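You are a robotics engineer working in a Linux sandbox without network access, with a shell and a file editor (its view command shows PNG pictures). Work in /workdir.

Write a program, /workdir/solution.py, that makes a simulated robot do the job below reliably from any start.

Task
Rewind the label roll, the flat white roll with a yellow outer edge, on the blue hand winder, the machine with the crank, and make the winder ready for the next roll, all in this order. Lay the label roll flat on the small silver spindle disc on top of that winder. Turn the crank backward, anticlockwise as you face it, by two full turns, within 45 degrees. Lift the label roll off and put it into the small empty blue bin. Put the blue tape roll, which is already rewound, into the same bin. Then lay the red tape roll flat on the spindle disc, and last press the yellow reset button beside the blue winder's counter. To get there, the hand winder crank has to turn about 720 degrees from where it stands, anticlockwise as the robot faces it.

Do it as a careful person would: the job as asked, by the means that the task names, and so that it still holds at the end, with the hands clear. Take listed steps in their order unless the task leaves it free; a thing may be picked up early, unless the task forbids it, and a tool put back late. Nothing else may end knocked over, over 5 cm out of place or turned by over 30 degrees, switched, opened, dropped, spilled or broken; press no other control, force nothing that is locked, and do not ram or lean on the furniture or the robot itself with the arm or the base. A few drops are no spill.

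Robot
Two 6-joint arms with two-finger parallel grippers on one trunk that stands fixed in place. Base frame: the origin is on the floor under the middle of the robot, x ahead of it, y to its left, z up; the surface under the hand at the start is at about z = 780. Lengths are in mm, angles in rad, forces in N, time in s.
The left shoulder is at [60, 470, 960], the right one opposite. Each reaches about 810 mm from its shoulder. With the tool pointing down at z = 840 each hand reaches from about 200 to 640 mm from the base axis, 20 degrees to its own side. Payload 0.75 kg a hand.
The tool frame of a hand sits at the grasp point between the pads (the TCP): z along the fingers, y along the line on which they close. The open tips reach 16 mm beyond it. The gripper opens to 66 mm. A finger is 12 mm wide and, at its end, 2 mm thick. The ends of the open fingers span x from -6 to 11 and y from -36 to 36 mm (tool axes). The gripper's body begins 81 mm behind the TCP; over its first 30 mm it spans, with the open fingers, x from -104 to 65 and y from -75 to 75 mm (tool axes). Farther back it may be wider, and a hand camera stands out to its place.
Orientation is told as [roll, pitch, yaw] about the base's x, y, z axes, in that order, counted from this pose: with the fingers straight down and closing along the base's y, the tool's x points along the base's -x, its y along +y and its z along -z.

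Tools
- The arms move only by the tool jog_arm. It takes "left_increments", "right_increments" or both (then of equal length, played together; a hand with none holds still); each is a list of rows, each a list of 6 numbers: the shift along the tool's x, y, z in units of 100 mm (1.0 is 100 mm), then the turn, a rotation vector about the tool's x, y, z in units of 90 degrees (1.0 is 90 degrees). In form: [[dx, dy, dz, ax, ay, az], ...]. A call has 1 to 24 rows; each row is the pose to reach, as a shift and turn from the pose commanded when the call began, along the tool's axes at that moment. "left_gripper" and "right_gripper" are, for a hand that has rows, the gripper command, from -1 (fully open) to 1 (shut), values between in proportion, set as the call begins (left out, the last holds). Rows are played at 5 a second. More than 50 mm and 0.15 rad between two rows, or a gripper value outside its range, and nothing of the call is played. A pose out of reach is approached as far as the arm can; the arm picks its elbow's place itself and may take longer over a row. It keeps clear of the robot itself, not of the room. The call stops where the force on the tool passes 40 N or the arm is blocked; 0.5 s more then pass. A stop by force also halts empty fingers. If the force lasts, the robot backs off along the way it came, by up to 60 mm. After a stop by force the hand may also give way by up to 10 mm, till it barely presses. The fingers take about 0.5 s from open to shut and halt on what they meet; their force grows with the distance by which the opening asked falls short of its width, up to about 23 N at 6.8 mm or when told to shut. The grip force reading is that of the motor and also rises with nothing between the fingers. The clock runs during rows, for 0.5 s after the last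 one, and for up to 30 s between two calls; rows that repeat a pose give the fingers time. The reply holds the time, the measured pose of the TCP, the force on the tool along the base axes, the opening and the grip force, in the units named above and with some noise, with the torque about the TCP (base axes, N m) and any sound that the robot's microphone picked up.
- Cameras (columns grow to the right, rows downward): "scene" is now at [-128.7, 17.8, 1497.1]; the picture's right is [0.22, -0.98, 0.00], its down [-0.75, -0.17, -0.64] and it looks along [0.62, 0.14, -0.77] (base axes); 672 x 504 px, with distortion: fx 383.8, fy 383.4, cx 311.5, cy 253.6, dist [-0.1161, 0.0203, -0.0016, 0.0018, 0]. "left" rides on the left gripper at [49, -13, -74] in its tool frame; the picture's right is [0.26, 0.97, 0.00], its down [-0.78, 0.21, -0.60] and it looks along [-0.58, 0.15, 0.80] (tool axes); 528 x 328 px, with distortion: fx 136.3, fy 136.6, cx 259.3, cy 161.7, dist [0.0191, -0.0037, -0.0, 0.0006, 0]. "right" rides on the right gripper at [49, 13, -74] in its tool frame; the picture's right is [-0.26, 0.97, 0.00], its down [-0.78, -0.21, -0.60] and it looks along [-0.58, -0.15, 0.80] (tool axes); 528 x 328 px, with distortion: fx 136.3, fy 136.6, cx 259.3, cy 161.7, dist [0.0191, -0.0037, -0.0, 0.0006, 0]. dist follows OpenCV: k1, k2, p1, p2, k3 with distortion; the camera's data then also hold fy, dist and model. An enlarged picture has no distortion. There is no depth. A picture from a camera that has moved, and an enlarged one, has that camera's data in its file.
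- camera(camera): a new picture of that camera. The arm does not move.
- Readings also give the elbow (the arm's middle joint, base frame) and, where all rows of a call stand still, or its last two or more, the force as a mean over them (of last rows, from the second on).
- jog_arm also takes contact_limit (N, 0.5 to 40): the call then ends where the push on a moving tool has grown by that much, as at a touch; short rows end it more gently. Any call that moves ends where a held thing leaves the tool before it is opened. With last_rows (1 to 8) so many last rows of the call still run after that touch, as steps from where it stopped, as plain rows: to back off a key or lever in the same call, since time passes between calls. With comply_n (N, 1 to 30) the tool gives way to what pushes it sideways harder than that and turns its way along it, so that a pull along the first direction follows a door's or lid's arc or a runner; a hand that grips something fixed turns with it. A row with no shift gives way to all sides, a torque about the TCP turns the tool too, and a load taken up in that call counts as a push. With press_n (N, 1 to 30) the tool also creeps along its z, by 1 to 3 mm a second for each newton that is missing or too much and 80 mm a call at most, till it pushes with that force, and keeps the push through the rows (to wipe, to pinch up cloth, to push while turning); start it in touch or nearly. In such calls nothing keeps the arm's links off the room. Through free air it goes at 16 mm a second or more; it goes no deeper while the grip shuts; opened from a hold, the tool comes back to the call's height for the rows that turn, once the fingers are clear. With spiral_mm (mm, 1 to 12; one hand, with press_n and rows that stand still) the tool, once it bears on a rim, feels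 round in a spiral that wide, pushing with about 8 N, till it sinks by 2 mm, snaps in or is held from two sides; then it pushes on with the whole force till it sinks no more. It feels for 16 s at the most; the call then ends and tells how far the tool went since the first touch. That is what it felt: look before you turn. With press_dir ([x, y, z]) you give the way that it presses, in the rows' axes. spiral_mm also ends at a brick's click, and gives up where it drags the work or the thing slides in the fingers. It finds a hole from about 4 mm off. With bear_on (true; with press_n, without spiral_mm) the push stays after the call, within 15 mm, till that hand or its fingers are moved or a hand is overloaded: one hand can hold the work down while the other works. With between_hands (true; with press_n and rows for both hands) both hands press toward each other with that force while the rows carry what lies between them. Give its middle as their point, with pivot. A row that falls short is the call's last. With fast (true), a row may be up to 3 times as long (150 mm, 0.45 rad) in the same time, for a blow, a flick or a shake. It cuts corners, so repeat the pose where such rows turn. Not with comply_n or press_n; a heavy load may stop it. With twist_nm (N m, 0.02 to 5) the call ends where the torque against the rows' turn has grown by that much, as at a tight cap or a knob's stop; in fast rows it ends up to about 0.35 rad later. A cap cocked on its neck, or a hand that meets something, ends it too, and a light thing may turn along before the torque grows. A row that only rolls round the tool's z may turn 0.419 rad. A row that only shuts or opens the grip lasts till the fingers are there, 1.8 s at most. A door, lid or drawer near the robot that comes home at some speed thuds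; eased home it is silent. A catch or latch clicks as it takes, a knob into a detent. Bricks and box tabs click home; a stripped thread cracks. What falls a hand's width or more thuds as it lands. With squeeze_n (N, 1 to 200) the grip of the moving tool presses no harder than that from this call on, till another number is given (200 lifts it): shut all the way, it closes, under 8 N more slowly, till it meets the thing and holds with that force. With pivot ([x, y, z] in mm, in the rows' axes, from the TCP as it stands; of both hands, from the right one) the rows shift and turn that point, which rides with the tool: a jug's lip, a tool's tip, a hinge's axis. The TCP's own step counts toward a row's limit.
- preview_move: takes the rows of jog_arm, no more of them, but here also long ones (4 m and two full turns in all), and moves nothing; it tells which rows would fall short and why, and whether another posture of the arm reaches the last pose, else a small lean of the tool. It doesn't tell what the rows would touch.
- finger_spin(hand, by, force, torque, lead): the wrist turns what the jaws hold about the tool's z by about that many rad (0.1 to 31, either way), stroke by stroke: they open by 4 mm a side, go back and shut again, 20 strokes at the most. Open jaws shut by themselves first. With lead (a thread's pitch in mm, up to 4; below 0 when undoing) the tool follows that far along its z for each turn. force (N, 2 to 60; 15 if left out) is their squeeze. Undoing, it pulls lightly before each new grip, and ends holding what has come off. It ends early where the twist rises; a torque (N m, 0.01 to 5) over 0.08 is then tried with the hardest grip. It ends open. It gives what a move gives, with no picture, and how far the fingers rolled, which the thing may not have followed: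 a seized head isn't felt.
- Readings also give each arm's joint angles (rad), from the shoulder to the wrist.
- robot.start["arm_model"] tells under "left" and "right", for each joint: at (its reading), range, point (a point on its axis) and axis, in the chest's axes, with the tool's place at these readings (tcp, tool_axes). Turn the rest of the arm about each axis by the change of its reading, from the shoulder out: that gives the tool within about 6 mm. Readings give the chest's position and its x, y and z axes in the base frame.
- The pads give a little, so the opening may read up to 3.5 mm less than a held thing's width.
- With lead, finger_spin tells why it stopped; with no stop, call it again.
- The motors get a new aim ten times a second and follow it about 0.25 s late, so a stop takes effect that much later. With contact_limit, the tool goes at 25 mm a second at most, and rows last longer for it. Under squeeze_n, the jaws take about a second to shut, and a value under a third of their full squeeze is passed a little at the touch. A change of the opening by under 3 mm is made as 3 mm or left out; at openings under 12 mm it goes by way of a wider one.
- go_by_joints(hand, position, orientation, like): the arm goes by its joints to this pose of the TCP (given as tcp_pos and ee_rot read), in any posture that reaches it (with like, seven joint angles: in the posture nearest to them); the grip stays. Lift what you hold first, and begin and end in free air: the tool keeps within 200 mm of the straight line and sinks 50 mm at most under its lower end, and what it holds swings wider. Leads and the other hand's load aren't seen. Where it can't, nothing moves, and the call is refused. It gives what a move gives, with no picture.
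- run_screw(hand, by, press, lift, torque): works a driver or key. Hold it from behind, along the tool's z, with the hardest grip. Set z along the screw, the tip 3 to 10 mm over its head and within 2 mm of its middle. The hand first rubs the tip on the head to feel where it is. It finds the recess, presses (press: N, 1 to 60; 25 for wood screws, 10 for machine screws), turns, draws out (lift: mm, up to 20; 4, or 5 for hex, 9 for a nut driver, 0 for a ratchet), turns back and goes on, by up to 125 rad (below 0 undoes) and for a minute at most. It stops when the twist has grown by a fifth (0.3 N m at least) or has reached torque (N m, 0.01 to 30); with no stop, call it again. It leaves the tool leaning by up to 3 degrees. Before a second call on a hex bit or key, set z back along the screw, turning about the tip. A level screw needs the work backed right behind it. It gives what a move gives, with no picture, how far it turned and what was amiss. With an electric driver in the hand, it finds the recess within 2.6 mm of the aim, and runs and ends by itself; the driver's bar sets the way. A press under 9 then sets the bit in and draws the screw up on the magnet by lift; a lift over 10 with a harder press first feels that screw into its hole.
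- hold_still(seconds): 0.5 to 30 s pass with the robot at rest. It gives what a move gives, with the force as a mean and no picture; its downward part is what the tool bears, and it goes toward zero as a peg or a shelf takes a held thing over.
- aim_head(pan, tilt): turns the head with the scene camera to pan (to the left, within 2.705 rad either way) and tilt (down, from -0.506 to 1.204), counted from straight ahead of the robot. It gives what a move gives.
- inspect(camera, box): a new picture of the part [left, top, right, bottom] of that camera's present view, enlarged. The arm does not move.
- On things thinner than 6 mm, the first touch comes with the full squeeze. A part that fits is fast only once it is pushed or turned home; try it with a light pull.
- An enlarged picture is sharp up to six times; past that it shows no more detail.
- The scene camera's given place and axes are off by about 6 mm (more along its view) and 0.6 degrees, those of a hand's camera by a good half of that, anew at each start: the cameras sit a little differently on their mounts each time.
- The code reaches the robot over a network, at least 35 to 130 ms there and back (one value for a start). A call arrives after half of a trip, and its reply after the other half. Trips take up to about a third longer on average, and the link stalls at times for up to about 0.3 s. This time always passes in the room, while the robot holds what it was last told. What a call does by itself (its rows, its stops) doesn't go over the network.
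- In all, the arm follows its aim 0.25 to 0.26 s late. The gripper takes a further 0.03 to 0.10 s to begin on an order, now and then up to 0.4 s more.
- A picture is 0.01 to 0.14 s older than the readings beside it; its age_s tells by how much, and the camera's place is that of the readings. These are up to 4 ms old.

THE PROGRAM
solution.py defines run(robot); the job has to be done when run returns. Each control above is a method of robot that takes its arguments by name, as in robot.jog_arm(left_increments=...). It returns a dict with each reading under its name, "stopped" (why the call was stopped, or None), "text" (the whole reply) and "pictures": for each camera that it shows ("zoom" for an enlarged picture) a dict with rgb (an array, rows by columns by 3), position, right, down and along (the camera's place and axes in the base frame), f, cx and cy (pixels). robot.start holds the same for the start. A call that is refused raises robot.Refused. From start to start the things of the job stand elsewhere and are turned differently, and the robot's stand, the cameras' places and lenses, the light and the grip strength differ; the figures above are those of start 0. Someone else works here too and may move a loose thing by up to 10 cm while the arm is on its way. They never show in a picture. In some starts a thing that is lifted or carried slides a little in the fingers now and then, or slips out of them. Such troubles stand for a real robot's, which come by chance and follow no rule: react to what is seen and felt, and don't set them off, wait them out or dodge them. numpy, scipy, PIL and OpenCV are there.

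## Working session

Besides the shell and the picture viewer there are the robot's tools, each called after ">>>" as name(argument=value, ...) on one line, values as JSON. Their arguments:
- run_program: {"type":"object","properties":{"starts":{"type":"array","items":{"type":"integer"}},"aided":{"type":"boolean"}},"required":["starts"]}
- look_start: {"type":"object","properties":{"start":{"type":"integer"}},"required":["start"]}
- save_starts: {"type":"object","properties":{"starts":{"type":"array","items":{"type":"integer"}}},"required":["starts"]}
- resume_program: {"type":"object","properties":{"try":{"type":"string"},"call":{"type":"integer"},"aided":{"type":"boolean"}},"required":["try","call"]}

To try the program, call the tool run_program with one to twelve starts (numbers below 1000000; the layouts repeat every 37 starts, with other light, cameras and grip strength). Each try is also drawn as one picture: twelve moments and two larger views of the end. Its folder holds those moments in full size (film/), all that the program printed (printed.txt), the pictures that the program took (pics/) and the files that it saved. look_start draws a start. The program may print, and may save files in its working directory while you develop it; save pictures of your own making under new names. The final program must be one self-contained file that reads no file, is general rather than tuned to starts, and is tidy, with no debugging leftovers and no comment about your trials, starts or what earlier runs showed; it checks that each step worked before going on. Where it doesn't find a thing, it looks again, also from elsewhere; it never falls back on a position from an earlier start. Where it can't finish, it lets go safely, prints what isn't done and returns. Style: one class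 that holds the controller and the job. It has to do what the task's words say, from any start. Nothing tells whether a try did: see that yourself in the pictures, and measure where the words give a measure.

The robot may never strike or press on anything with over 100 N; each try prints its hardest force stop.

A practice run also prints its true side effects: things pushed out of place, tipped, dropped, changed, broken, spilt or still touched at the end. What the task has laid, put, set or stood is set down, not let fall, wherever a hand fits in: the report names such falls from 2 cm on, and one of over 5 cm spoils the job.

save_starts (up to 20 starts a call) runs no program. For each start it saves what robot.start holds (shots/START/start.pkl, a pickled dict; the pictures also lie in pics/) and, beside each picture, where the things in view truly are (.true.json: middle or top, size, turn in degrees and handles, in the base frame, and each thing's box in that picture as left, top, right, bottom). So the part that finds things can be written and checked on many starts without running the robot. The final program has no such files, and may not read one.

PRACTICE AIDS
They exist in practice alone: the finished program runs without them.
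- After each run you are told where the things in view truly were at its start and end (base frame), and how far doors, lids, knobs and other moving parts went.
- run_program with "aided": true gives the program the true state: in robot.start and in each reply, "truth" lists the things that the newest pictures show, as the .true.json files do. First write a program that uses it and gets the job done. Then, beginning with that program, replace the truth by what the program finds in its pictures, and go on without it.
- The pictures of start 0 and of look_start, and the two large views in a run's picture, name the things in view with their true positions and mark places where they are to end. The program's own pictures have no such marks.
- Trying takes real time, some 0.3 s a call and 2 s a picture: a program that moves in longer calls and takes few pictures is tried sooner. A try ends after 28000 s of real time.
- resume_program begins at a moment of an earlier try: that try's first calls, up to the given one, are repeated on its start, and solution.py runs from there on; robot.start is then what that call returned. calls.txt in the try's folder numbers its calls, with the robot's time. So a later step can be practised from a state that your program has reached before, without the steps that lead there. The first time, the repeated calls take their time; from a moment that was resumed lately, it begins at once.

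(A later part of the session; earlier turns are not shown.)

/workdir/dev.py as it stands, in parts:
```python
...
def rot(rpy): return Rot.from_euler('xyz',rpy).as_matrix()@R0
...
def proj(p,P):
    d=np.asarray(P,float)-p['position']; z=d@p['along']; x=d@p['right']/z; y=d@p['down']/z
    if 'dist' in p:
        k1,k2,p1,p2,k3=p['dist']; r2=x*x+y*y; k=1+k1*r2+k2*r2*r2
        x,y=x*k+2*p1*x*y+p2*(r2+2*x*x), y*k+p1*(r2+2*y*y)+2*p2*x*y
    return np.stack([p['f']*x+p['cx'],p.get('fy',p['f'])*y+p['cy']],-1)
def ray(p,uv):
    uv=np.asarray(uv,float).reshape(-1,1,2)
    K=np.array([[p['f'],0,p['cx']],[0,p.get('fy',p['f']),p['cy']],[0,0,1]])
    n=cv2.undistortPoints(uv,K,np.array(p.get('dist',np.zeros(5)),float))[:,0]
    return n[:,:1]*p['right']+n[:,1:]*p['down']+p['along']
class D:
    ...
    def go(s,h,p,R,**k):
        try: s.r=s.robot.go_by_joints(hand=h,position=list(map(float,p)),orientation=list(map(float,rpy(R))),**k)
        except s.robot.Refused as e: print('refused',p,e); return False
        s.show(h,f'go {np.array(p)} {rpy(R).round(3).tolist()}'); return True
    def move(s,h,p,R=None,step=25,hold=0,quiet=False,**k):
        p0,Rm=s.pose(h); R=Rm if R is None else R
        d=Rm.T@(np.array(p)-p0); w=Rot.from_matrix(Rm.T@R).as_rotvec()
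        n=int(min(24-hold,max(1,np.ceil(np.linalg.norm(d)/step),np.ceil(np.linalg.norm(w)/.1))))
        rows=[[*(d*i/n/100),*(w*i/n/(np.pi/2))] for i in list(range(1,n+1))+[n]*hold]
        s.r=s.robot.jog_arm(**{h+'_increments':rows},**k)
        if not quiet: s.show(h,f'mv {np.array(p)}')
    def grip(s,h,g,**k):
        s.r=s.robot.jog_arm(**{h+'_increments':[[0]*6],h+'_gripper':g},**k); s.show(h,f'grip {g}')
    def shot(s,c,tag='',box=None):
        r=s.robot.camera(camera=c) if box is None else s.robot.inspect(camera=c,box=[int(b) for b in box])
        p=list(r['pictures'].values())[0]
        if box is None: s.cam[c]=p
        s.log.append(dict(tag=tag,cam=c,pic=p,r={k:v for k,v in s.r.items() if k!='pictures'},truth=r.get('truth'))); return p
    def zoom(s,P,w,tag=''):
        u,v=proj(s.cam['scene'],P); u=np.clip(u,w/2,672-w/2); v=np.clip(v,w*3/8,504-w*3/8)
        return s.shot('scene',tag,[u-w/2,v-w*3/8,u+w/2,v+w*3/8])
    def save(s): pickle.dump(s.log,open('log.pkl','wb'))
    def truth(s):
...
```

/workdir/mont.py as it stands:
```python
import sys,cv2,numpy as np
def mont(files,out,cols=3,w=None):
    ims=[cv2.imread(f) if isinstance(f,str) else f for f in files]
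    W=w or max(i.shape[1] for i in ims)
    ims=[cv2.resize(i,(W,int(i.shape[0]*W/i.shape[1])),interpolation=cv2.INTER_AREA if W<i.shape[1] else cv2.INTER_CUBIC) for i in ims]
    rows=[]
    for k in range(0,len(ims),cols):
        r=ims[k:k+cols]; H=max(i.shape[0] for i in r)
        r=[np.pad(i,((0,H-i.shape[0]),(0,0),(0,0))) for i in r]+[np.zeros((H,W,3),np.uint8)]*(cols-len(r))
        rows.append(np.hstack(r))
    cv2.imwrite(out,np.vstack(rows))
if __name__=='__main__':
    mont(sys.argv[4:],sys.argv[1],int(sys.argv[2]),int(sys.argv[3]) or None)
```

View /workdir/v/a.png

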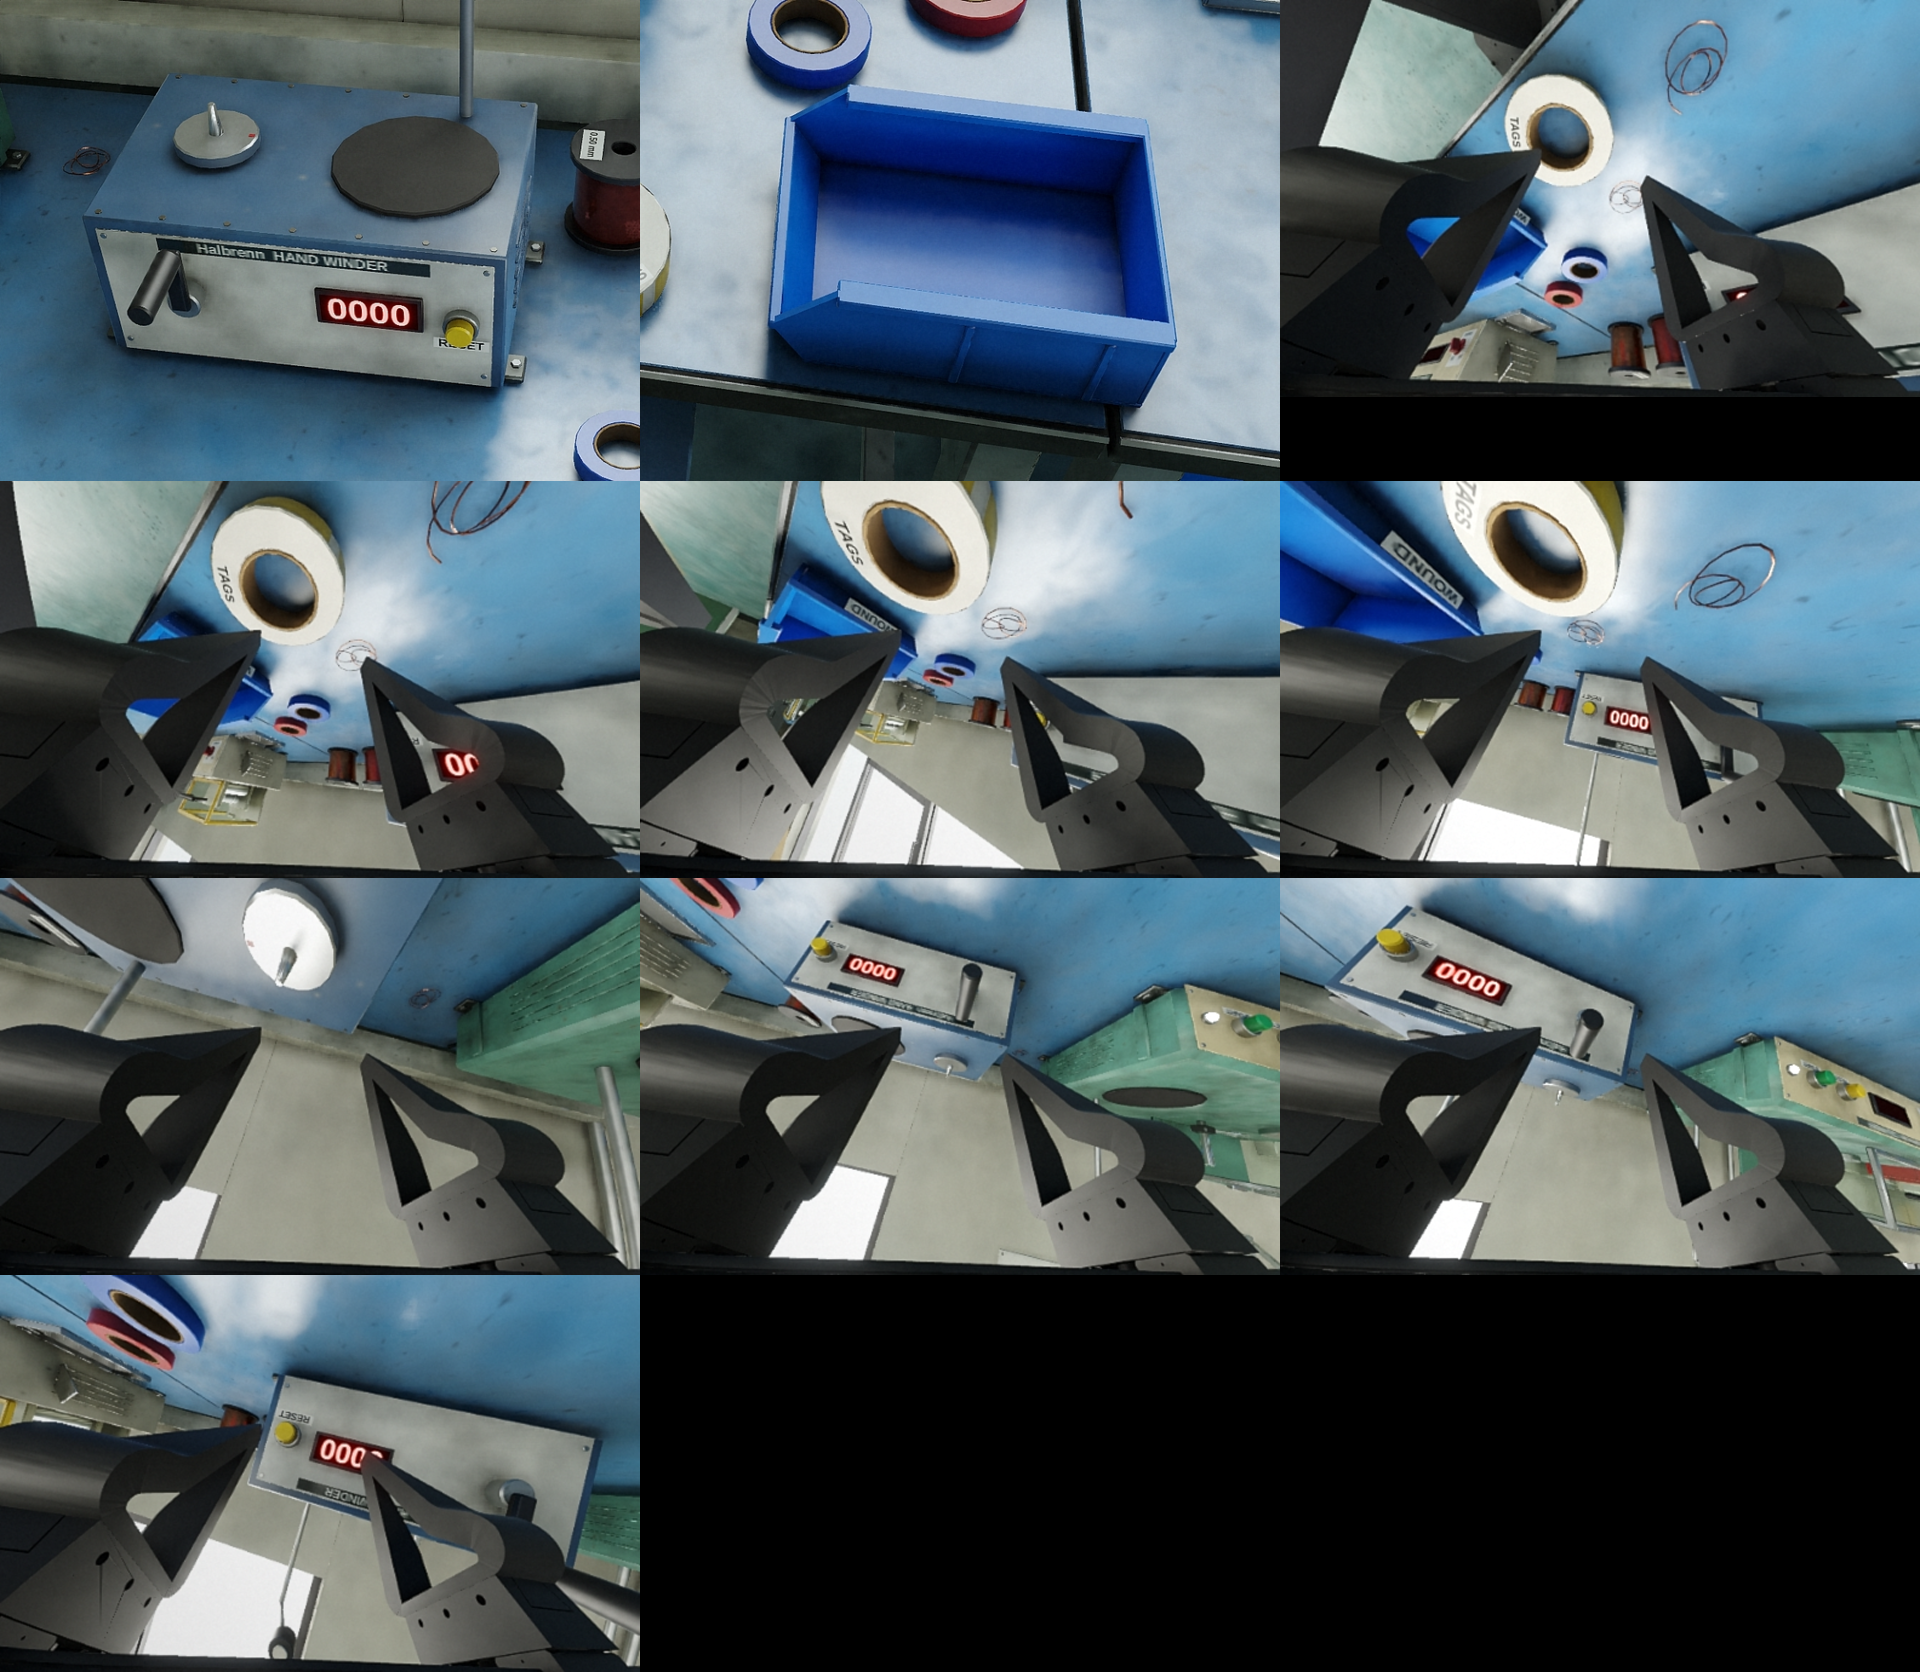

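```bash
cd /workdir; cat >> dev.py <<'E'
LO=np.array([-3.054,-1.815,0.2,-3.054,-1.833,-3.054]); HI=np.array([3.054,1.2217,3.107,3.054,2.199,3.054])
def ik(h,p,R):
    sg=1 if h=='left' else -1
    w=np.asarray(p,float)-199.7*R[:,2]-[60,470*sg,960]
    az=np.arctan2(w[1],w[0]); rho=np.hypot(w[0],w[1]); d=np.linalg.norm(w)
    a,b=305.9,300.
    if d>=a+b: return None,d
    q2=np.arctan2(rho,w[2])-np.arccos((a*a+d*d-b*b)/(2*a*d))-0.1974
    q3=np.pi-np.arccos((a*a+b*b-d*d)/(2*a*b))+0.1974
    F=Rot.from_euler('yz',[q2+q3,az]).as_matrix()
    e=Rot.from_matrix(F.T@R).as_euler('ZYZ')
    if abs(e[0])>np.pi/2: e=np.array([e[0]-np.sign(e[0])*np.pi,-e[1],e[2]-np.sign(e[2])*np.pi])
    return np.array([-sg*az,q2,q3,-sg*e[0],e[1],-sg*e[2]]),d
E
python3 -c "
from dev import *
np.set_printoptions(precision=3)
L=pickle.load(open('runs/005_start0/log.pkl','rb'))
for l in L[3:]:
    r=l['r']; print(ik('left',r['left_tcp_pos'],rot(r['left_ee_rot'])),r['left_joint angles'])
r=pickle.load(open('shots/3/start.pkl','rb'));print(ik('right',r['right_tcp_pos'],rot(r['right_ee_rot'])),r['right_joint angles'])
c=np.array([-110,45,1535.])
for P in ([330,250,1230],[330,250,1150],[400,300,1150],[450,250,1150],[450,350,1200]):
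    P=np.array(P,float);v=P-c; v/=np.linalg.norm(v)
    for z in ([0,0,-1.],[0,-1.,0]):
      z=np.array(z); z-=v*(z@v); z/=np.linalg.norm(z)
      for nm,R in (('alongx',np.stack([-v,np.cross(z,-v),z],1)),('alongy',np.stack([np.cross(v,z),v,z],1)),('along-y',np.stack([np.cross(-v,z),-v,z],1))):
        print(P,z,nm,ik('left',P,R))
"

```

```text
(array([-0.44 , -0.428,  1.7  , -0.001,  1.879, -0.44 ]), np.float64(442.82867129832306)) [-0.44, -0.426, 0.0, 1.696, 0.0, 1.881, -0.442]
(array([ 0.863,  0.494,  1.496, -0.002,  1.175, -0.094]), np.float64(482.6399841776562)) [0.862, 0.496, 0.0, 1.494, -0.003, 1.176, -0.094]
(array([ 0.854,  0.349,  1.819,  0.053,  0.671, -0.141]), np.float64(417.3933895798324)) [0.853, 0.349, 0.0, 1.819, 0.052, 0.67, -0.141]
(array([ 0.833,  0.257,  2.106,  0.595,  0.151, -0.69 ]), np.float64(350.4178937668311)) [0.834, 0.258, 0.0, 2.103, 0.586, 0.152, -0.682]
(array([ 1.058,  0.257,  2.106, -1.086,  0.485,  1.616]), np.float64(350.26773897593654)) [1.058, 0.258, 0.0, 2.103, 2.059, -0.485, -1.531]
(array([ 0.149,  0.511,  1.085,  0.023,  0.864, -0.034]), np.float64(547.1458452183646)) [0.15, 0.513, 0.0, 1.082, 0.021, 0.867, -0.031]
(array([ 0.383, -0.189,  2.031, -0.222,  0.656,  0.343]), np.float64(368.54224845357896)) [0.382, -0.187, 0.0, 2.03, -0.22, 0.658, 0.339]
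(array([ 0.43 , -0.072,  2.094, -0.46 ,  0.575,  0.75 ]), np.float64(353.3582561987178)) [0.429, -0.07, 0.0, 2.091, -0.457, 0.576, 0.745]
(array([ 0.78 ,  0.352,  1.999,  1.288, -0.361, -1.008]), np.float64(376.19221175273674)) [0.78, 0.353, 0.0, 1.998, -1.855, 0.361, 2.135]
(array([ 1.065,  0.538,  0.48 , -0.002,  2.137,  1.066]), np.float64(599.8816500054018)) [1.065, 0.543, 0.0, 0.471, 0.0, 2.14, 1.065]
[ 330.  250. 1230.] [-0.482 -0.225 -0.847] alongx (array([0.446, 0.389, 0.52 , 0.729, 2.477, 1.412]), np.float64(598.0401512379851))
[ 330.  250. 1230.] [-0.482 -0.225 -0.847] alongy (array([ 0.446,  0.389,  0.52 ,  0.729,  2.477, -0.159]), np.float64(598.0401512379851))
[ 330.  250. 1230.] [-0.482 -0.225 -0.847] along-y (array([0.446, 0.389, 0.52 , 0.729, 2.477, 2.983]), np.float64(598.0401512379851))
[ 330.  250. 1230.] [ 0.294 -0.934 -0.204] alongx (array([ 0.157, -0.481,  1.995,  1.316,  1.133,  0.737]), np.float64(377.22446074469156))
[ 330.  250. 1230.] [ 0.294 -0.934 -0.204] alongy (array([ 0.157, -0.481,  1.995,  1.316,  1.133, -0.834]), np.float64(377.22446074469156))
[ 330.  250. 1230.] [ 0.294 -0.934 -0.204] along-y (array([ 0.157, -0.481,  1.995,  1.316,  1.133,  2.307]), np.float64(377.22446074469156))
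[ 330.  250. 1150.] [-0.563 -0.262 -0.783] alongx (array([0.413, 0.224, 1.12 , 0.607, 2.185, 1.108]), np.float64(542.6034190262565))
[ 330.  250. 1150.] [-0.563 -0.262 -0.783] alongy (array([ 0.413,  0.224,  1.12 ,  0.607,  2.185, -0.463]), np.float64(542.6034190262565))
[ 330.  250. 1150.] [-0.563 -0.262 -0.783] along-y (array([0.413, 0.224, 1.12 , 0.607, 2.185, 2.679]), np.float64(542.6034190262565))
[ 330.  250. 1150.] [ 0.249 -0.944 -0.218] alongx (array([ 0.142, -0.43 ,  2.216,  1.425,  1.139,  0.551]), np.float64(322.55685299293015))
[ 330.  250. 1150.] [ 0.249 -0.944 -0.218] alongy (array([ 0.142, -0.43 ,  2.216,  1.425,  1.139, -1.019]), np.float64(322.55685299293015))
[ 330.  250. 1150.] [ 0.249 -0.944 -0.218] along-y (array([ 0.142, -0.43 ,  2.216,  1.425,  1.139,  2.122]), np.float64(322.55685299293015))
[ 400.  300. 1150.] [-0.501 -0.25  -0.829] alongx (array([0.266, 0.411, 0.804, 0.534, 2.318, 1.02 ]), np.float64(578.2281348863609))
[ 400.  300. 1150.] [-0.501 -0.25  -0.829] alongy (array([ 0.266,  0.411,  0.804,  0.534,  2.318, -0.551]), np.float64(578.2281348863609))
[ 400.  300. 1150.] [-0.501 -0.25  -0.829] along-y (array([0.266, 0.411, 0.804, 0.534, 2.318, 2.591]), np.float64(578.2281348863609))
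[ 400.  300. 1150.] [ 0.296 -0.929 -0.223] alongx (array([-0.055, -0.23 ,  2.041,  1.404,  1.276,  0.426]), np.float64(366.32480587837557))
[ 400.  300. 1150.] [ 0.296 -0.929 -0.223] alongy (array([-0.055, -0.23 ,  2.041,  1.404,  1.276, -1.145]), np.float64(366.32480587837557))
[ 400.  300. 1150.] [ 0.296 -0.929 -0.223] along-y (array([-0.055, -0.23 ,  2.041,  1.404,  1.276,  1.996]), np.float64(366.32480587837557))
[ 450.  250. 1150.] [-0.509 -0.186 -0.84 ] alongx (None, np.float64(634.9705916433306))
[ 450.  250. 1150.] [-0.509 -0.186 -0.84 ] alongy (None, np.float64(634.9705916433306))
[ 450.  250. 1150.] [-0.509 -0.186 -0.84 ] along-y (None, np.float64(634.9705916433306))
[ 450.  250. 1150.] [ 0.238 -0.957 -0.164] alongx (array([ 0.084, -0.02 ,  1.855,  1.491,  1.214,  0.359]), np.float64(409.5146215889305))
[ 450.  250. 1150.] [ 0.238 -0.957 -0.164] alongy (array([ 0.084, -0.02 ,  1.855,  1.491,  1.214, -1.211]), np.float64(409.5146215889305))
[ 450.  250. 1150.] [ 0.238 -0.957 -0.164] along-y (array([ 0.084, -0.02 ,  1.855,  1.491,  1.214,  1.93 ]), np.float64(409.5146215889305))
[ 450.  350. 1200.] [-0.408 -0.222 -0.885] alongx (None, np.float64(633.874014910991))
[ 450.  350. 1200.] [-0.408 -0.222 -0.885] alongy (None, np.float64(633.874014910991))
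[ 450.  350. 1200.] [-0.408 -0.222 -0.885] along-y (None, np.float64(633.874014910991))
[ 450.  350. 1200.] [ 0.363 -0.906 -0.217] alongx (array([-0.19 , -0.119,  1.762,  1.362,  1.368,  0.467]), np.float64(429.8794145960549))
[ 450.  350. 1200.] [ 0.363 -0.906 -0.217] alongy (array([-0.19 , -0.119,  1.762,  1.362,  1.368, -1.104]), np.float64(429.8794145960549))
[ 450.  350. 1200.] [ 0.363 -0.906 -0.217] along-y (array([-0.19 , -0.119,  1.762,  1.362,  1.368,  2.038]), np.float64(429.8794145960549))
```

```bash
cd /workdir; cat > solution.py <<'E'
import sys; sys.path.insert(0,'/workdir')
from dev import *
def run(robot):
    d=D(robot)
    d.r=robot.aim_head(pan=0.5,tilt=0.5); p=d.shot('scene','s')
    c=p['position']; P=np.array([330,200,1230.]); v=P-c; v/=np.linalg.norm(v)
    z=np.array([0,-1.,0]); z-=v*(z@v); z/=np.linalg.norm(z)
    for nm,R in (('alongx',np.stack([-v,np.cross(z,-v),z],1)),('alongy',np.stack([np.cross(v,z),v,z],1))):
        if d.go('left',P,R):
            d.move('left',P,R)
            d.zoom(P-z*100,330,nm); d.zoom(P-z*30,130,nm)
            d.grip('left',1); d.zoom(P-z*30,130,nm+'shut'); d.shot('left','shut'); d.shot('left','shutz',[210,70,330,170]); d.grip('left',-1)
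    d.save()
E
```

```text
(no output)
```

>>> run_program(starts=[0], aided=true)

```text
start 0: the program ran to its end; ended at 12 s after 20 calls; force stops 0; side effects: none; picture: runs/006_start0/film.png
truly, at the start (base frame, mm): tag roll middle [336.0, 92.0, 793.0], turned -46.0 degrees; hand winder spindle top [690.0, 340.0, 944.0], turned -90.0 degrees; hand winder crank middle [539.0, 340.0, 900.0], turned to -0.0 degrees (shut 0.0, open 360.0); wound bin middle [360.0, -115.0, 815.0], turned -180.0 degrees; tape roll middle [522.0, -25.0, 789.0], turned -99.0 degrees; tape roll middle [583.0, -128.0, 789.0], turned -90.0 degrees; hand winder reset button middle [566.0, 115.0, 860.0], slid to -0.0 (shut 0.0, open 6.0); wire offcut middle [309.0, 345.0, 784.0], turned 58.0 degrees; wire offcut middle [355.0, 210.0, 784.0], turned -1.0 degrees; slot liner former power switch middle [564.0, -460.0, 842.0], turned to 0.0 degrees (shut 0.0, open 90.0); wire offcut middle [440.0, 107.0, 784.0], turned -111.0 degrees; slot liner former guard middle [688.0, -505.0, 978.0], turned to -0.0 degrees (shut 0.0, open 95.0); hand winder spindle middle [690.0, 340.0, 939.0], turned to -0.0 degrees (shut 0.0, open 360.0)
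truly, at the end (base frame, mm): tag roll middle [336.0, 92.0, 793.0], turned -46.0 degrees; hand winder spindle top [690.0, 340.0, 944.0], turned -90.0 degrees; hand winder crank middle [539.0, 340.0, 900.0], turned to -0.0 degrees (shut 0.0, open 360.0); wound bin middle [360.0, -115.0, 815.0], turned -180.0 degrees; tape roll middle [522.0, -25.0, 789.0], turned -99.0 degrees; tape roll middle [583.0, -128.0, 789.0], turned -90.0 degrees; hand winder reset button middle [566.0, 115.0, 860.0], slid to -0.0 (shut 0.0, open 6.0); slot liner former power switch middle [564.0, -460.0, 842.0], turned to 0.0 degrees (shut 0.0, open 90.0); slot liner former guard middle [688.0, -505.0, 978.0], turned to -0.0 degrees (shut 0.0, open 95.0)
truly, parts that move: hand winder crank turns from 0 (shut) to 360 (open) degrees: -0 at the start, -0 to -0 on the way, -0 at the end; hand winder reset button slides from 0 (shut) to 6 (open) mm: -0 at the start, -0 to -0 on the way, -0 at the end; slot liner former power switch turns from 0 (shut) to 90 (open) degrees: 0 at the start, 0 to 0 on the way, 0 at the end; slot liner former guard turns from 0 (shut) to 95 (open) degrees: -0 at the start, -0 to -0 on the way, -0 at the end; hand winder spindle turns from 0 (shut) to 360 (open) degrees: -0 at the start, -0 to -0 on the way, -0 at the end
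go [ 330.  200. 1230.] [-1.391, 0.562, 0.328] t 3.7 [334.1, 197.2, 1220.5] [-1.36, 0.571, 0.337] F [11.6, -3.8, 6.3] op 66.0 0.0 q [0.337, -0.379, 0.0, 1.967, 1.374, 1.018, 0.67] 
mv [ 330.  200. 1230.] t 4.5 [330.9, 200.2, 1229.7] [-1.394, 0.569, 0.326] F [9.8, -5.1, 4.2] op 66.0 0.1 q [0.332, -0.398, 0.0, 1.97, 1.398, 1.016, 0.665] 
grip 1 t 5.7 [330.6, 200.6, 1230.0] [-1.402, 0.573, 0.33] F [11.3, -3.5, 5.6] op 0.0 18.5 q [0.332, -0.403, 0.0, 1.977, 1.405, 1.009, 0.665] 
grip -1 t 7.1 [330.6, 200.8, 1229.5] [-1.4, 0.567, 0.33] F [7.1, -5.0, 2.4] op 65.7 0.2 q [0.332, -0.403, 0.0, 1.977, 1.403, 1.009, 0.66] 
go [ 330.  200. 1230.] [-1.295, -0.984, 0.0] t 9.0 [330.9, 201.0, 1225.7] [-1.283, -0.978, -0.007] F [-3.9, 1.9, -0.5] op 65.7 0.1 q [0.332, -0.4, 0.0, 1.977, 1.386, 1.012, -0.904] 
mv [ 330.  200. 1230.] t 9.7 [330.4, 200.2, 1227.2] [-1.285, -0.974, -0.007] F [-9.4, 4.5, -9.1] op 65.7 0.0 q [0.333, -0.4, 0.0, 1.972, 1.382, 1.012, -0.894] 
grip 1 t 11.0 [330.1, 200.0, 1227.4] [-1.282, -0.977, -0.01] F [-2.8, 3.3, -1.0] op 0.0 16.8 q [0.333, -0.4, 0.0, 1.97, 1.382, 1.014, -0.897] 
grip -1 t 12.4 [330.2, 200.0, 1227.5] [-1.282, -0.977, -0.008] F [-3.7, 3.1, -2.4] op 66.0 0.0 q [0.333, -0.4, 0.0, 1.97, 1.382, 1.014, -0.897]
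```

```bash
cd /workdir; python3 -c "
import pickle,cv2,glob
from dev import *
from mont import mont
L=pickle.load(open(sorted(glob.glob('runs/*/log.pkl'))[-1],'rb'))
ims=[]
for l in L:
    if l['tag'] in ('s','shut','shutz'): continue
    im=(255*(l['pic']['rgb'][...,::-1]/255.)**0.6).astype(np.uint8).copy()
    P=np.array(l['r']['left_tcp_pos']); R=rot(l['r']['left_ee_rot'])
    ax=1 if 'alongx' in l['tag'] else 0
    st=20 if l['pic']['f']<900 else 10
    for z in range(-240,21,st):
        for a in range(-120,121,st):
            u=proj(l['pic'],P+R[:,2]*z+R[:,ax]*a); cv2.circle(im,tuple(int(round(x)) for x in u),2 if (a and z) else 3,(0,255,255) if (a and z) else (0,0,255),-1)
    ims.append(im)
mont([ims[i] for i in (0,1,2,3,4,5)],'v/a.png',3,640)
"
```

```text
(no output)
```

View /workdir/v/a.png

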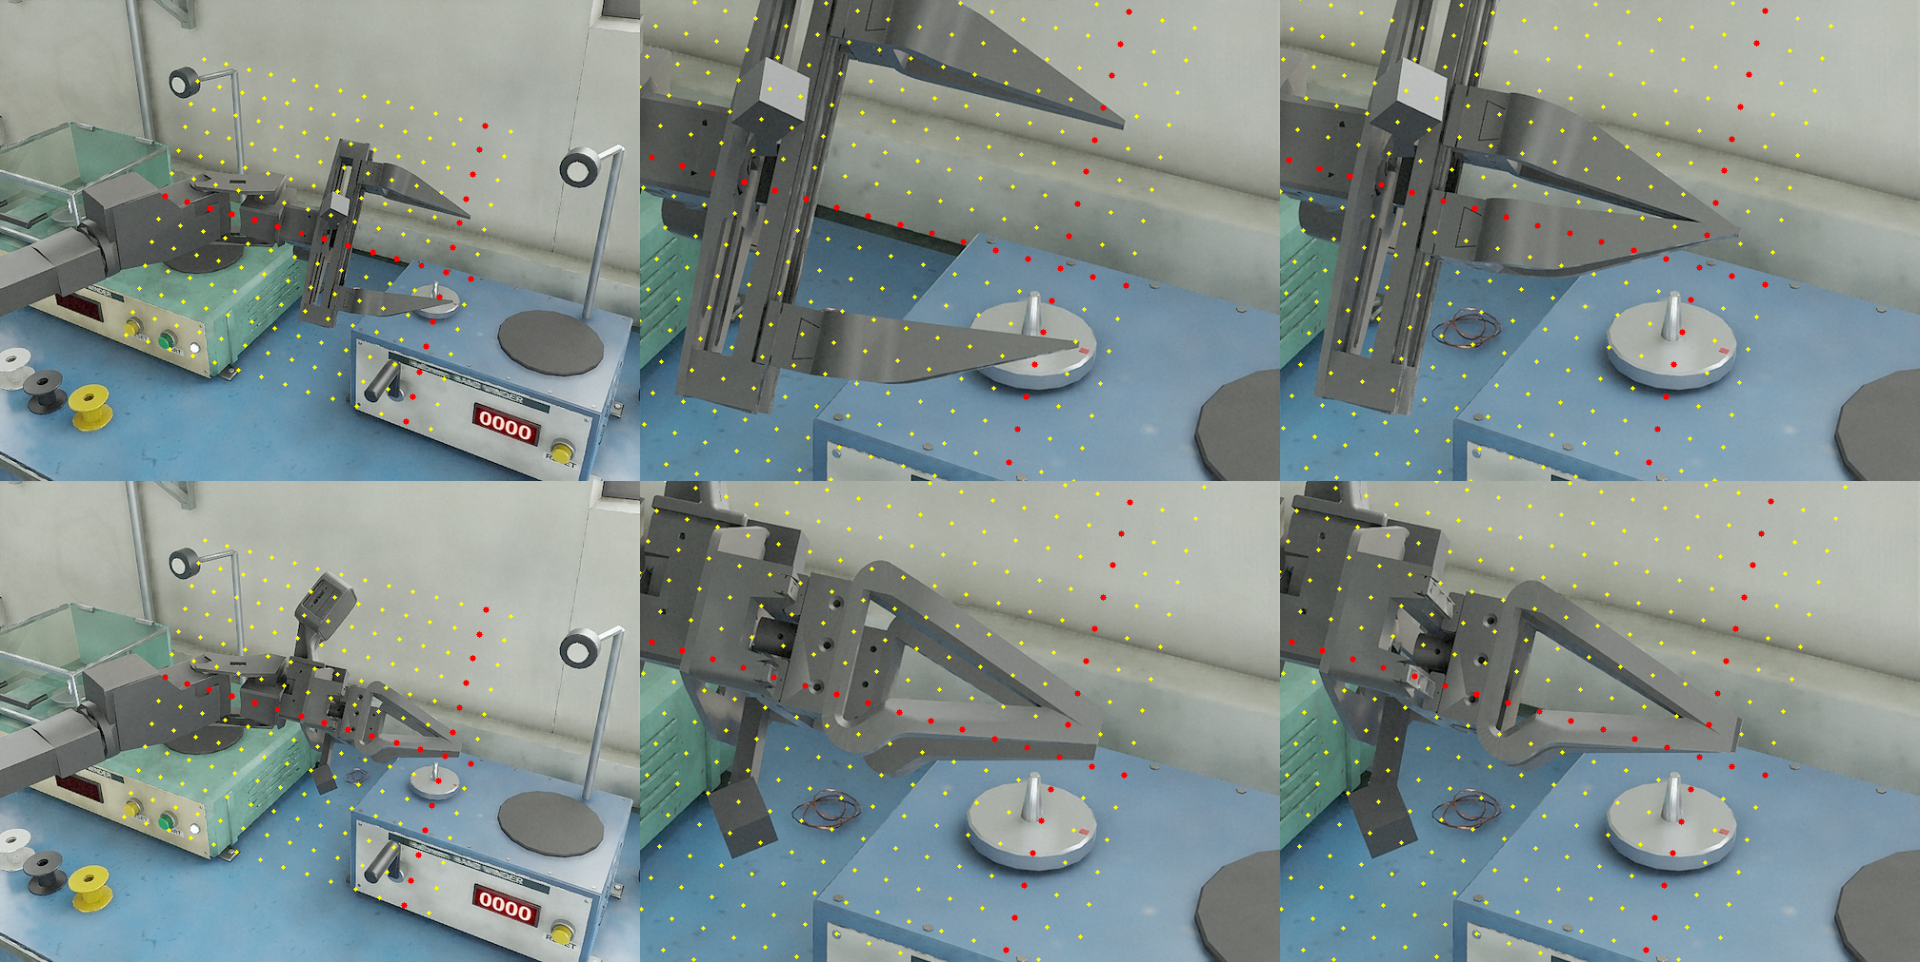

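```bash
cd /workdir
python3 -c "
from dev import *
L=pickle.load(open('runs/005_start0/log.pkl','rb'))
for t in ('winder','bin'):
    p=[l for l in L if l['tag']==t][0]['pic']
    im=cv2.resize(p['rgb'][...,::-1],None,fx=2,fy=2,interpolation=cv2.INTER_CUBIC)
    im=(255*(im/255.)**0.7).astype(np.uint8)
    cv2.imwrite(f'v/{t}.png',im[100:900])
"
```

```text
(no output)
```

View /workdir/v/winder.png

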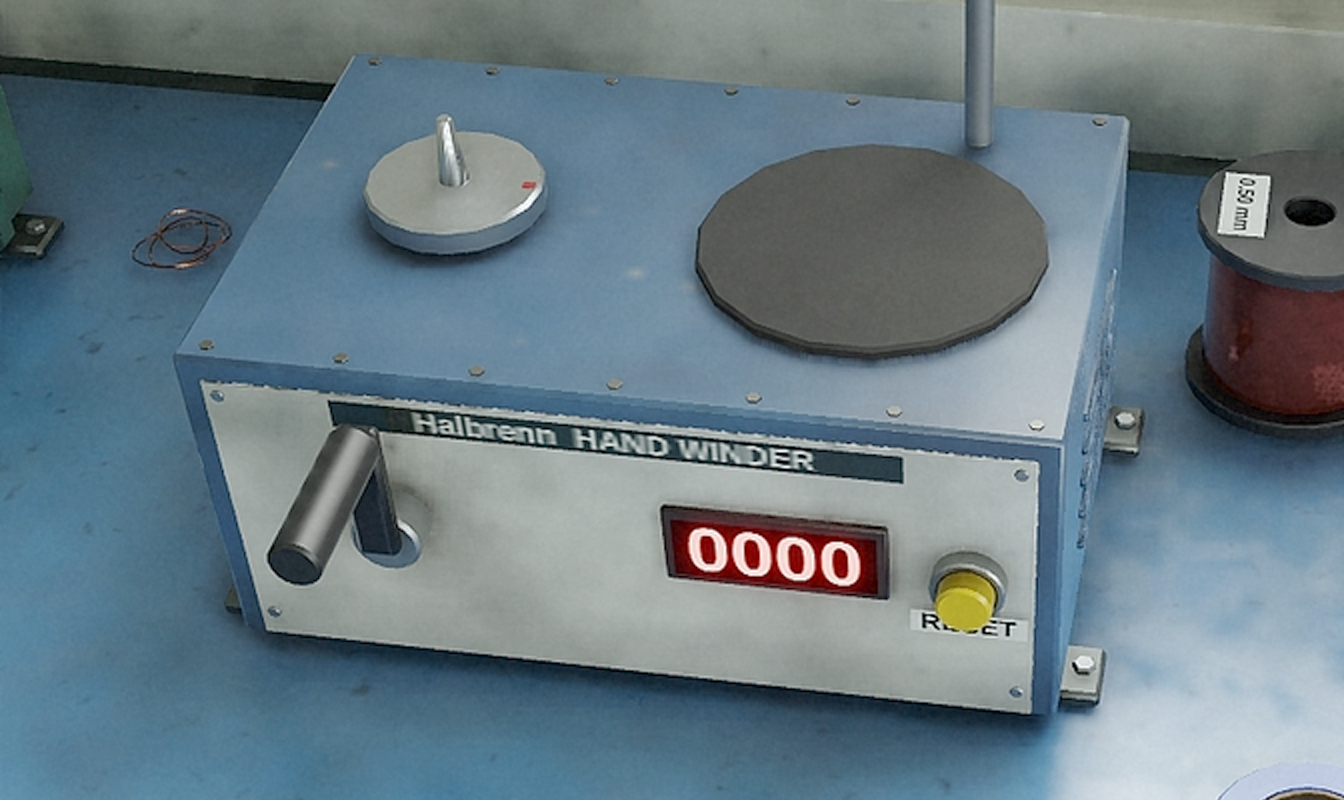

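View /workdir/v/bin.png

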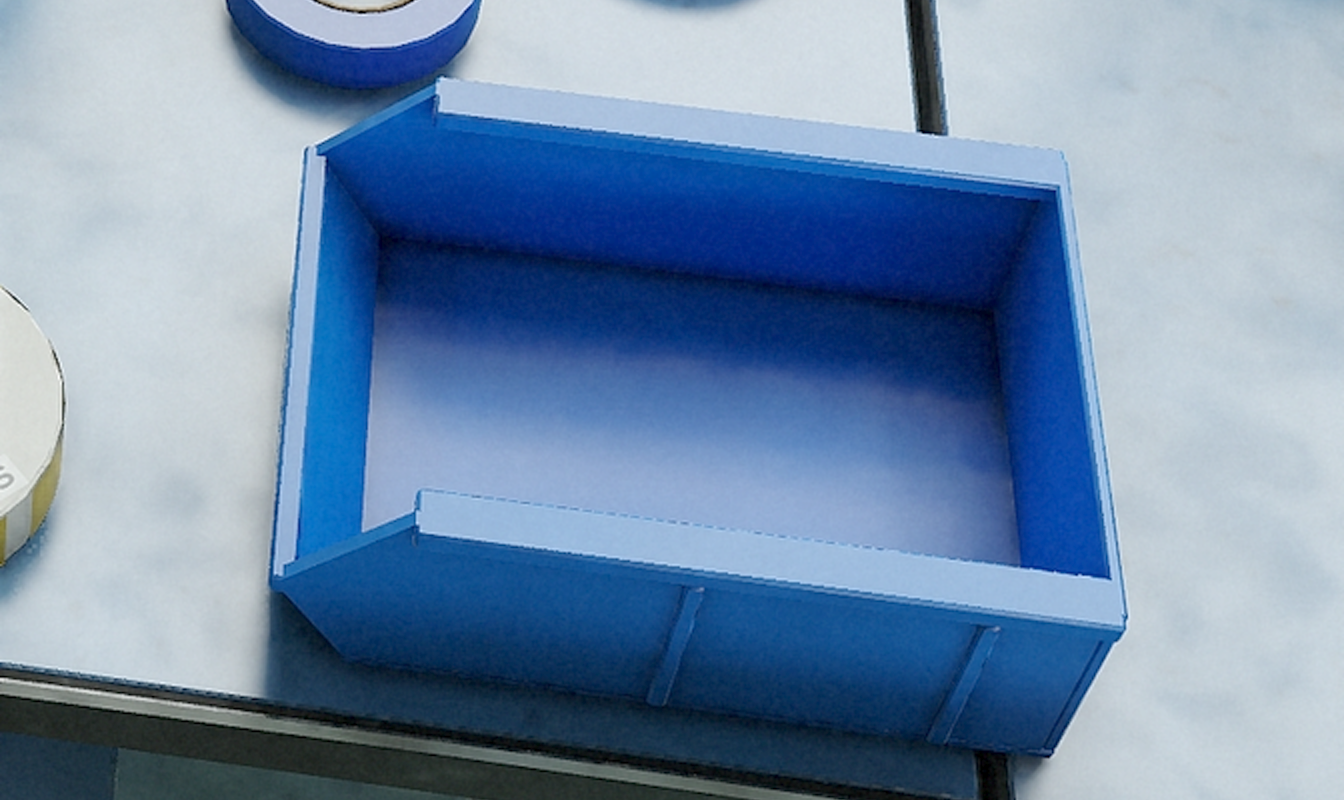

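```bash
cd /workdir; cat > meas.py <<'E'
from dev import *
from scipy.optimize import least_squares
L=pickle.load(open('runs/005_start0/log.pkl','rb'))
pw=[l for l in L if l['tag']=='winder'][0]['pic']; pb=[l for l in L if l['tag']=='bin'][0]['pic']
def px(u,v): return np.array([(u+.5)/2-.5,(v+100+.5)/2-.5])
def adj(p,x):
    q=dict(p); R=Rot.from_rotvec(x[3:6]).as_matrix(); q['position']=p['position']+x[:3]
    for k in ('right','down','along'): q[k]=R@p[k]
    return q
def res(x):
    a,b=adj(pw,x),adj(pb,x); y0,y1,xf,xb=x[6:10]
    r=[proj(a,[690,340,944])-px(454,180),proj(a,[560,115,860])-px(965,606)]
    r+=[proj(a,[xf,y1,930])-px(175,353),proj(a,[xf,y0,930])-px(1063,440),proj(a,[xb,y1,930])-px(355,56),proj(a,[xb,y0,930])-px(1128,118)]
    r+=[proj(b,[433,-215,850])-px(1066,150),proj(b,[287,-215,850])-px(1127,627)]
    return np.concatenate(r+[x[:3]/5*.5,x[3:6]/.008*.5,[(xf-580)*.5]])
s=least_squares(res,[0,0,0,0,0,0,90,390,580,780]); np.set_printoptions(precision=3); print(s.x,s.fun); np.set_printoptions(precision=1)
a,b=adj(pw,s.x),adj(pb,s.x)
def bp(p,uv,ax,val):
    d=ray(p,px(*uv))[0]; return p['position']+d*(val-p['position'][ax])/d[ax]
for n,uv in dict(pTL=(200,380),pTR=(1040,461),pBL=(266,631),pBR=(1032,713),sTL=(328,401),sTR=(903,457),sBR=(902,483),sBL=(333,425),cBL=(670,575),cBR=(889,599),boxBR=(1055,714)).items(): print(n,bp(a,uv,0,579))
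for n,uv in dict(cTL=(661,511),cTR=(889,533),cBL=(668,577),cBR=(889,600),dTL=(688,530),dBR=(860,588)).items(): print(n,bp(a,uv,0,575))
for n,uv in dict(bL=(935,604),bR=(995,610)).items(): print(n,bp(a,uv,0,560))
for xx in (475,480,485,490): print('handle end',xx,bp(a,(293,565),0,xx),bp(a,(268,562),0,xx),bp(a,(320,568),0,xx))
for n,uv in dict(padL=(697,255),padR=(1048,245),padF=(870,351),padB=(875,145),post=(978,143)).items(): print(n,bp(a,uv,2,933))
for n,uv in dict(dL=(364,187),dR=(546,180),dF=(455,234),pinL=(439,178),pinR=(468,179),mark=(528,185)).items(): print(n,bp(a,uv,2,944))
print('pin top',bp(a,(444,118),0,690),bp(a,(437,120),0,690),bp(a,(452,120),0,690),'disc bottom',bp(a,(457,254),0,656))
print('hub',bp(a,(390,545),1,340),'arm bottom',bp(a,(379,553),1,340),'handle root top',bp(a,(355,426),1,340))
for n,uv in dict(a=(438,78),b=(438,112),c=(1058,186),d=(418,491),e=(418,532),f=(1110,578)).items(): print(n,bp(b,uv,2,850))
for n,uv in dict(a=(380,236),b=(993,312)).items(): print('floor',n,bp(b,uv,2,785))
for n,uv in dict(a=(343,657),b=(1048,756)).items(): print('foot',n,bp(b,uv,2,780))
for n,uv in dict(a=(305,148),b=(272,580),c=(326,158),d=(297,562)).items(): print('lip',n,bp(b,uv,1,-15),bp(b,uv,2,820))
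E
python3 meas.py
```

```text
[ -3.127  -3.486   6.86    0.004   0.001   0.008  81.385 418.975 580.705 794.967] [ 0.95  -1.189 -0.966  2.098 -0.25   0.178  0.287 -0.045  0.302 -0.433 -0.369  0.503 -0.267 -1.731  0.303  0.771 -0.313 -0.349  0.686  0.236  0.067  0.497
  0.353]
pTL [579.  410.6 919.8]
pTR [579.   89.5 920.6]
pBL [579.  411.7 788.3]
pBR [579.   89.9 789.5]
sTL [579.  360.8 915.7]
sTR [579.  140.3 916.1]
sBR [579.  140.9 903.5]
sBL [579.  361.  904.1]
cBL [579.  234.4 844.4]
cBR [579.  147.1 843.9]
boxBR [579.   80.6 790.4]
cTL [575.  233.8 881. ]
cTR [575.  145.6 881.7]
cBL [575. 234. 847.]
cBR [575.  146.3 847.1]
dTL [575.  223.9 872.7]
dBR [575.  157.6 851.8]
bL [560.  125.7 861.7]
bR [560.  102.8 861.9]
handle end 475 [475.  335.6 928.6] [475.  344.6 928.8] [475.  325.9 928.6]
handle end 480 [480.  338.3 923.8] [480.  347.4 924. ] [480.  328.6 923.7]
handle end 485 [485. 341. 919.] [485.  350.2 919.1] [485.  331.2 918.9]
handle end 490 [490.  343.8 914.1] [490.  353.  914.3] [490.  333.8 914.1]
padL [668.2 237.2 933. ]
padR [695.6 102.1 933. ]
padF [618.  159.2 933. ]
padB [755.2 181.9 933. ]
post [763.  140.1 933. ]
dL [678.2 374.3 944. ]
dR [693.9 304.  944. ]
dF [652.5 329.1 944. ]
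pinL [688.8 346.6 944. ]
pinR [689.9 335.  944. ]
mark [689.4 310.1 944. ]
pin top [690.  340.7 971.3] [690.  343.8 970.2] [690.  337.6 970.7] disc bottom [656.  331.1 932. ]
hub [561.3 340.  861.4] arm bottom [550.5 340.  866.8] handle root top [553.9 340.  926.2]
a [431.1 -47.3 850. ]
b [419.1 -47.7 850. ]
c [ 419.1 -211.7  850. ]
d [298.9 -47.5 850. ]
e [287.3 -48.  850. ]
f [ 300.2 -212.4  850. ]
floor a [424.2 -38.6 785. ]
floor b [ 424.2 -210.9  785. ]
foot a [290.9 -36.3 780. ]
foot b [ 290.7 -214.7  780. ]
lip a [453.7 -15.  784.2] [425.1 -13.8 820. ]
lip b [286.9 -15.  819.6] [286.7 -15.  820. ]
lip c [330.1 -15.  936.3] [422.5 -19.9 820. ]
lip d [211.3 -15.  954.3] [292.8 -20.8 820. ]
```

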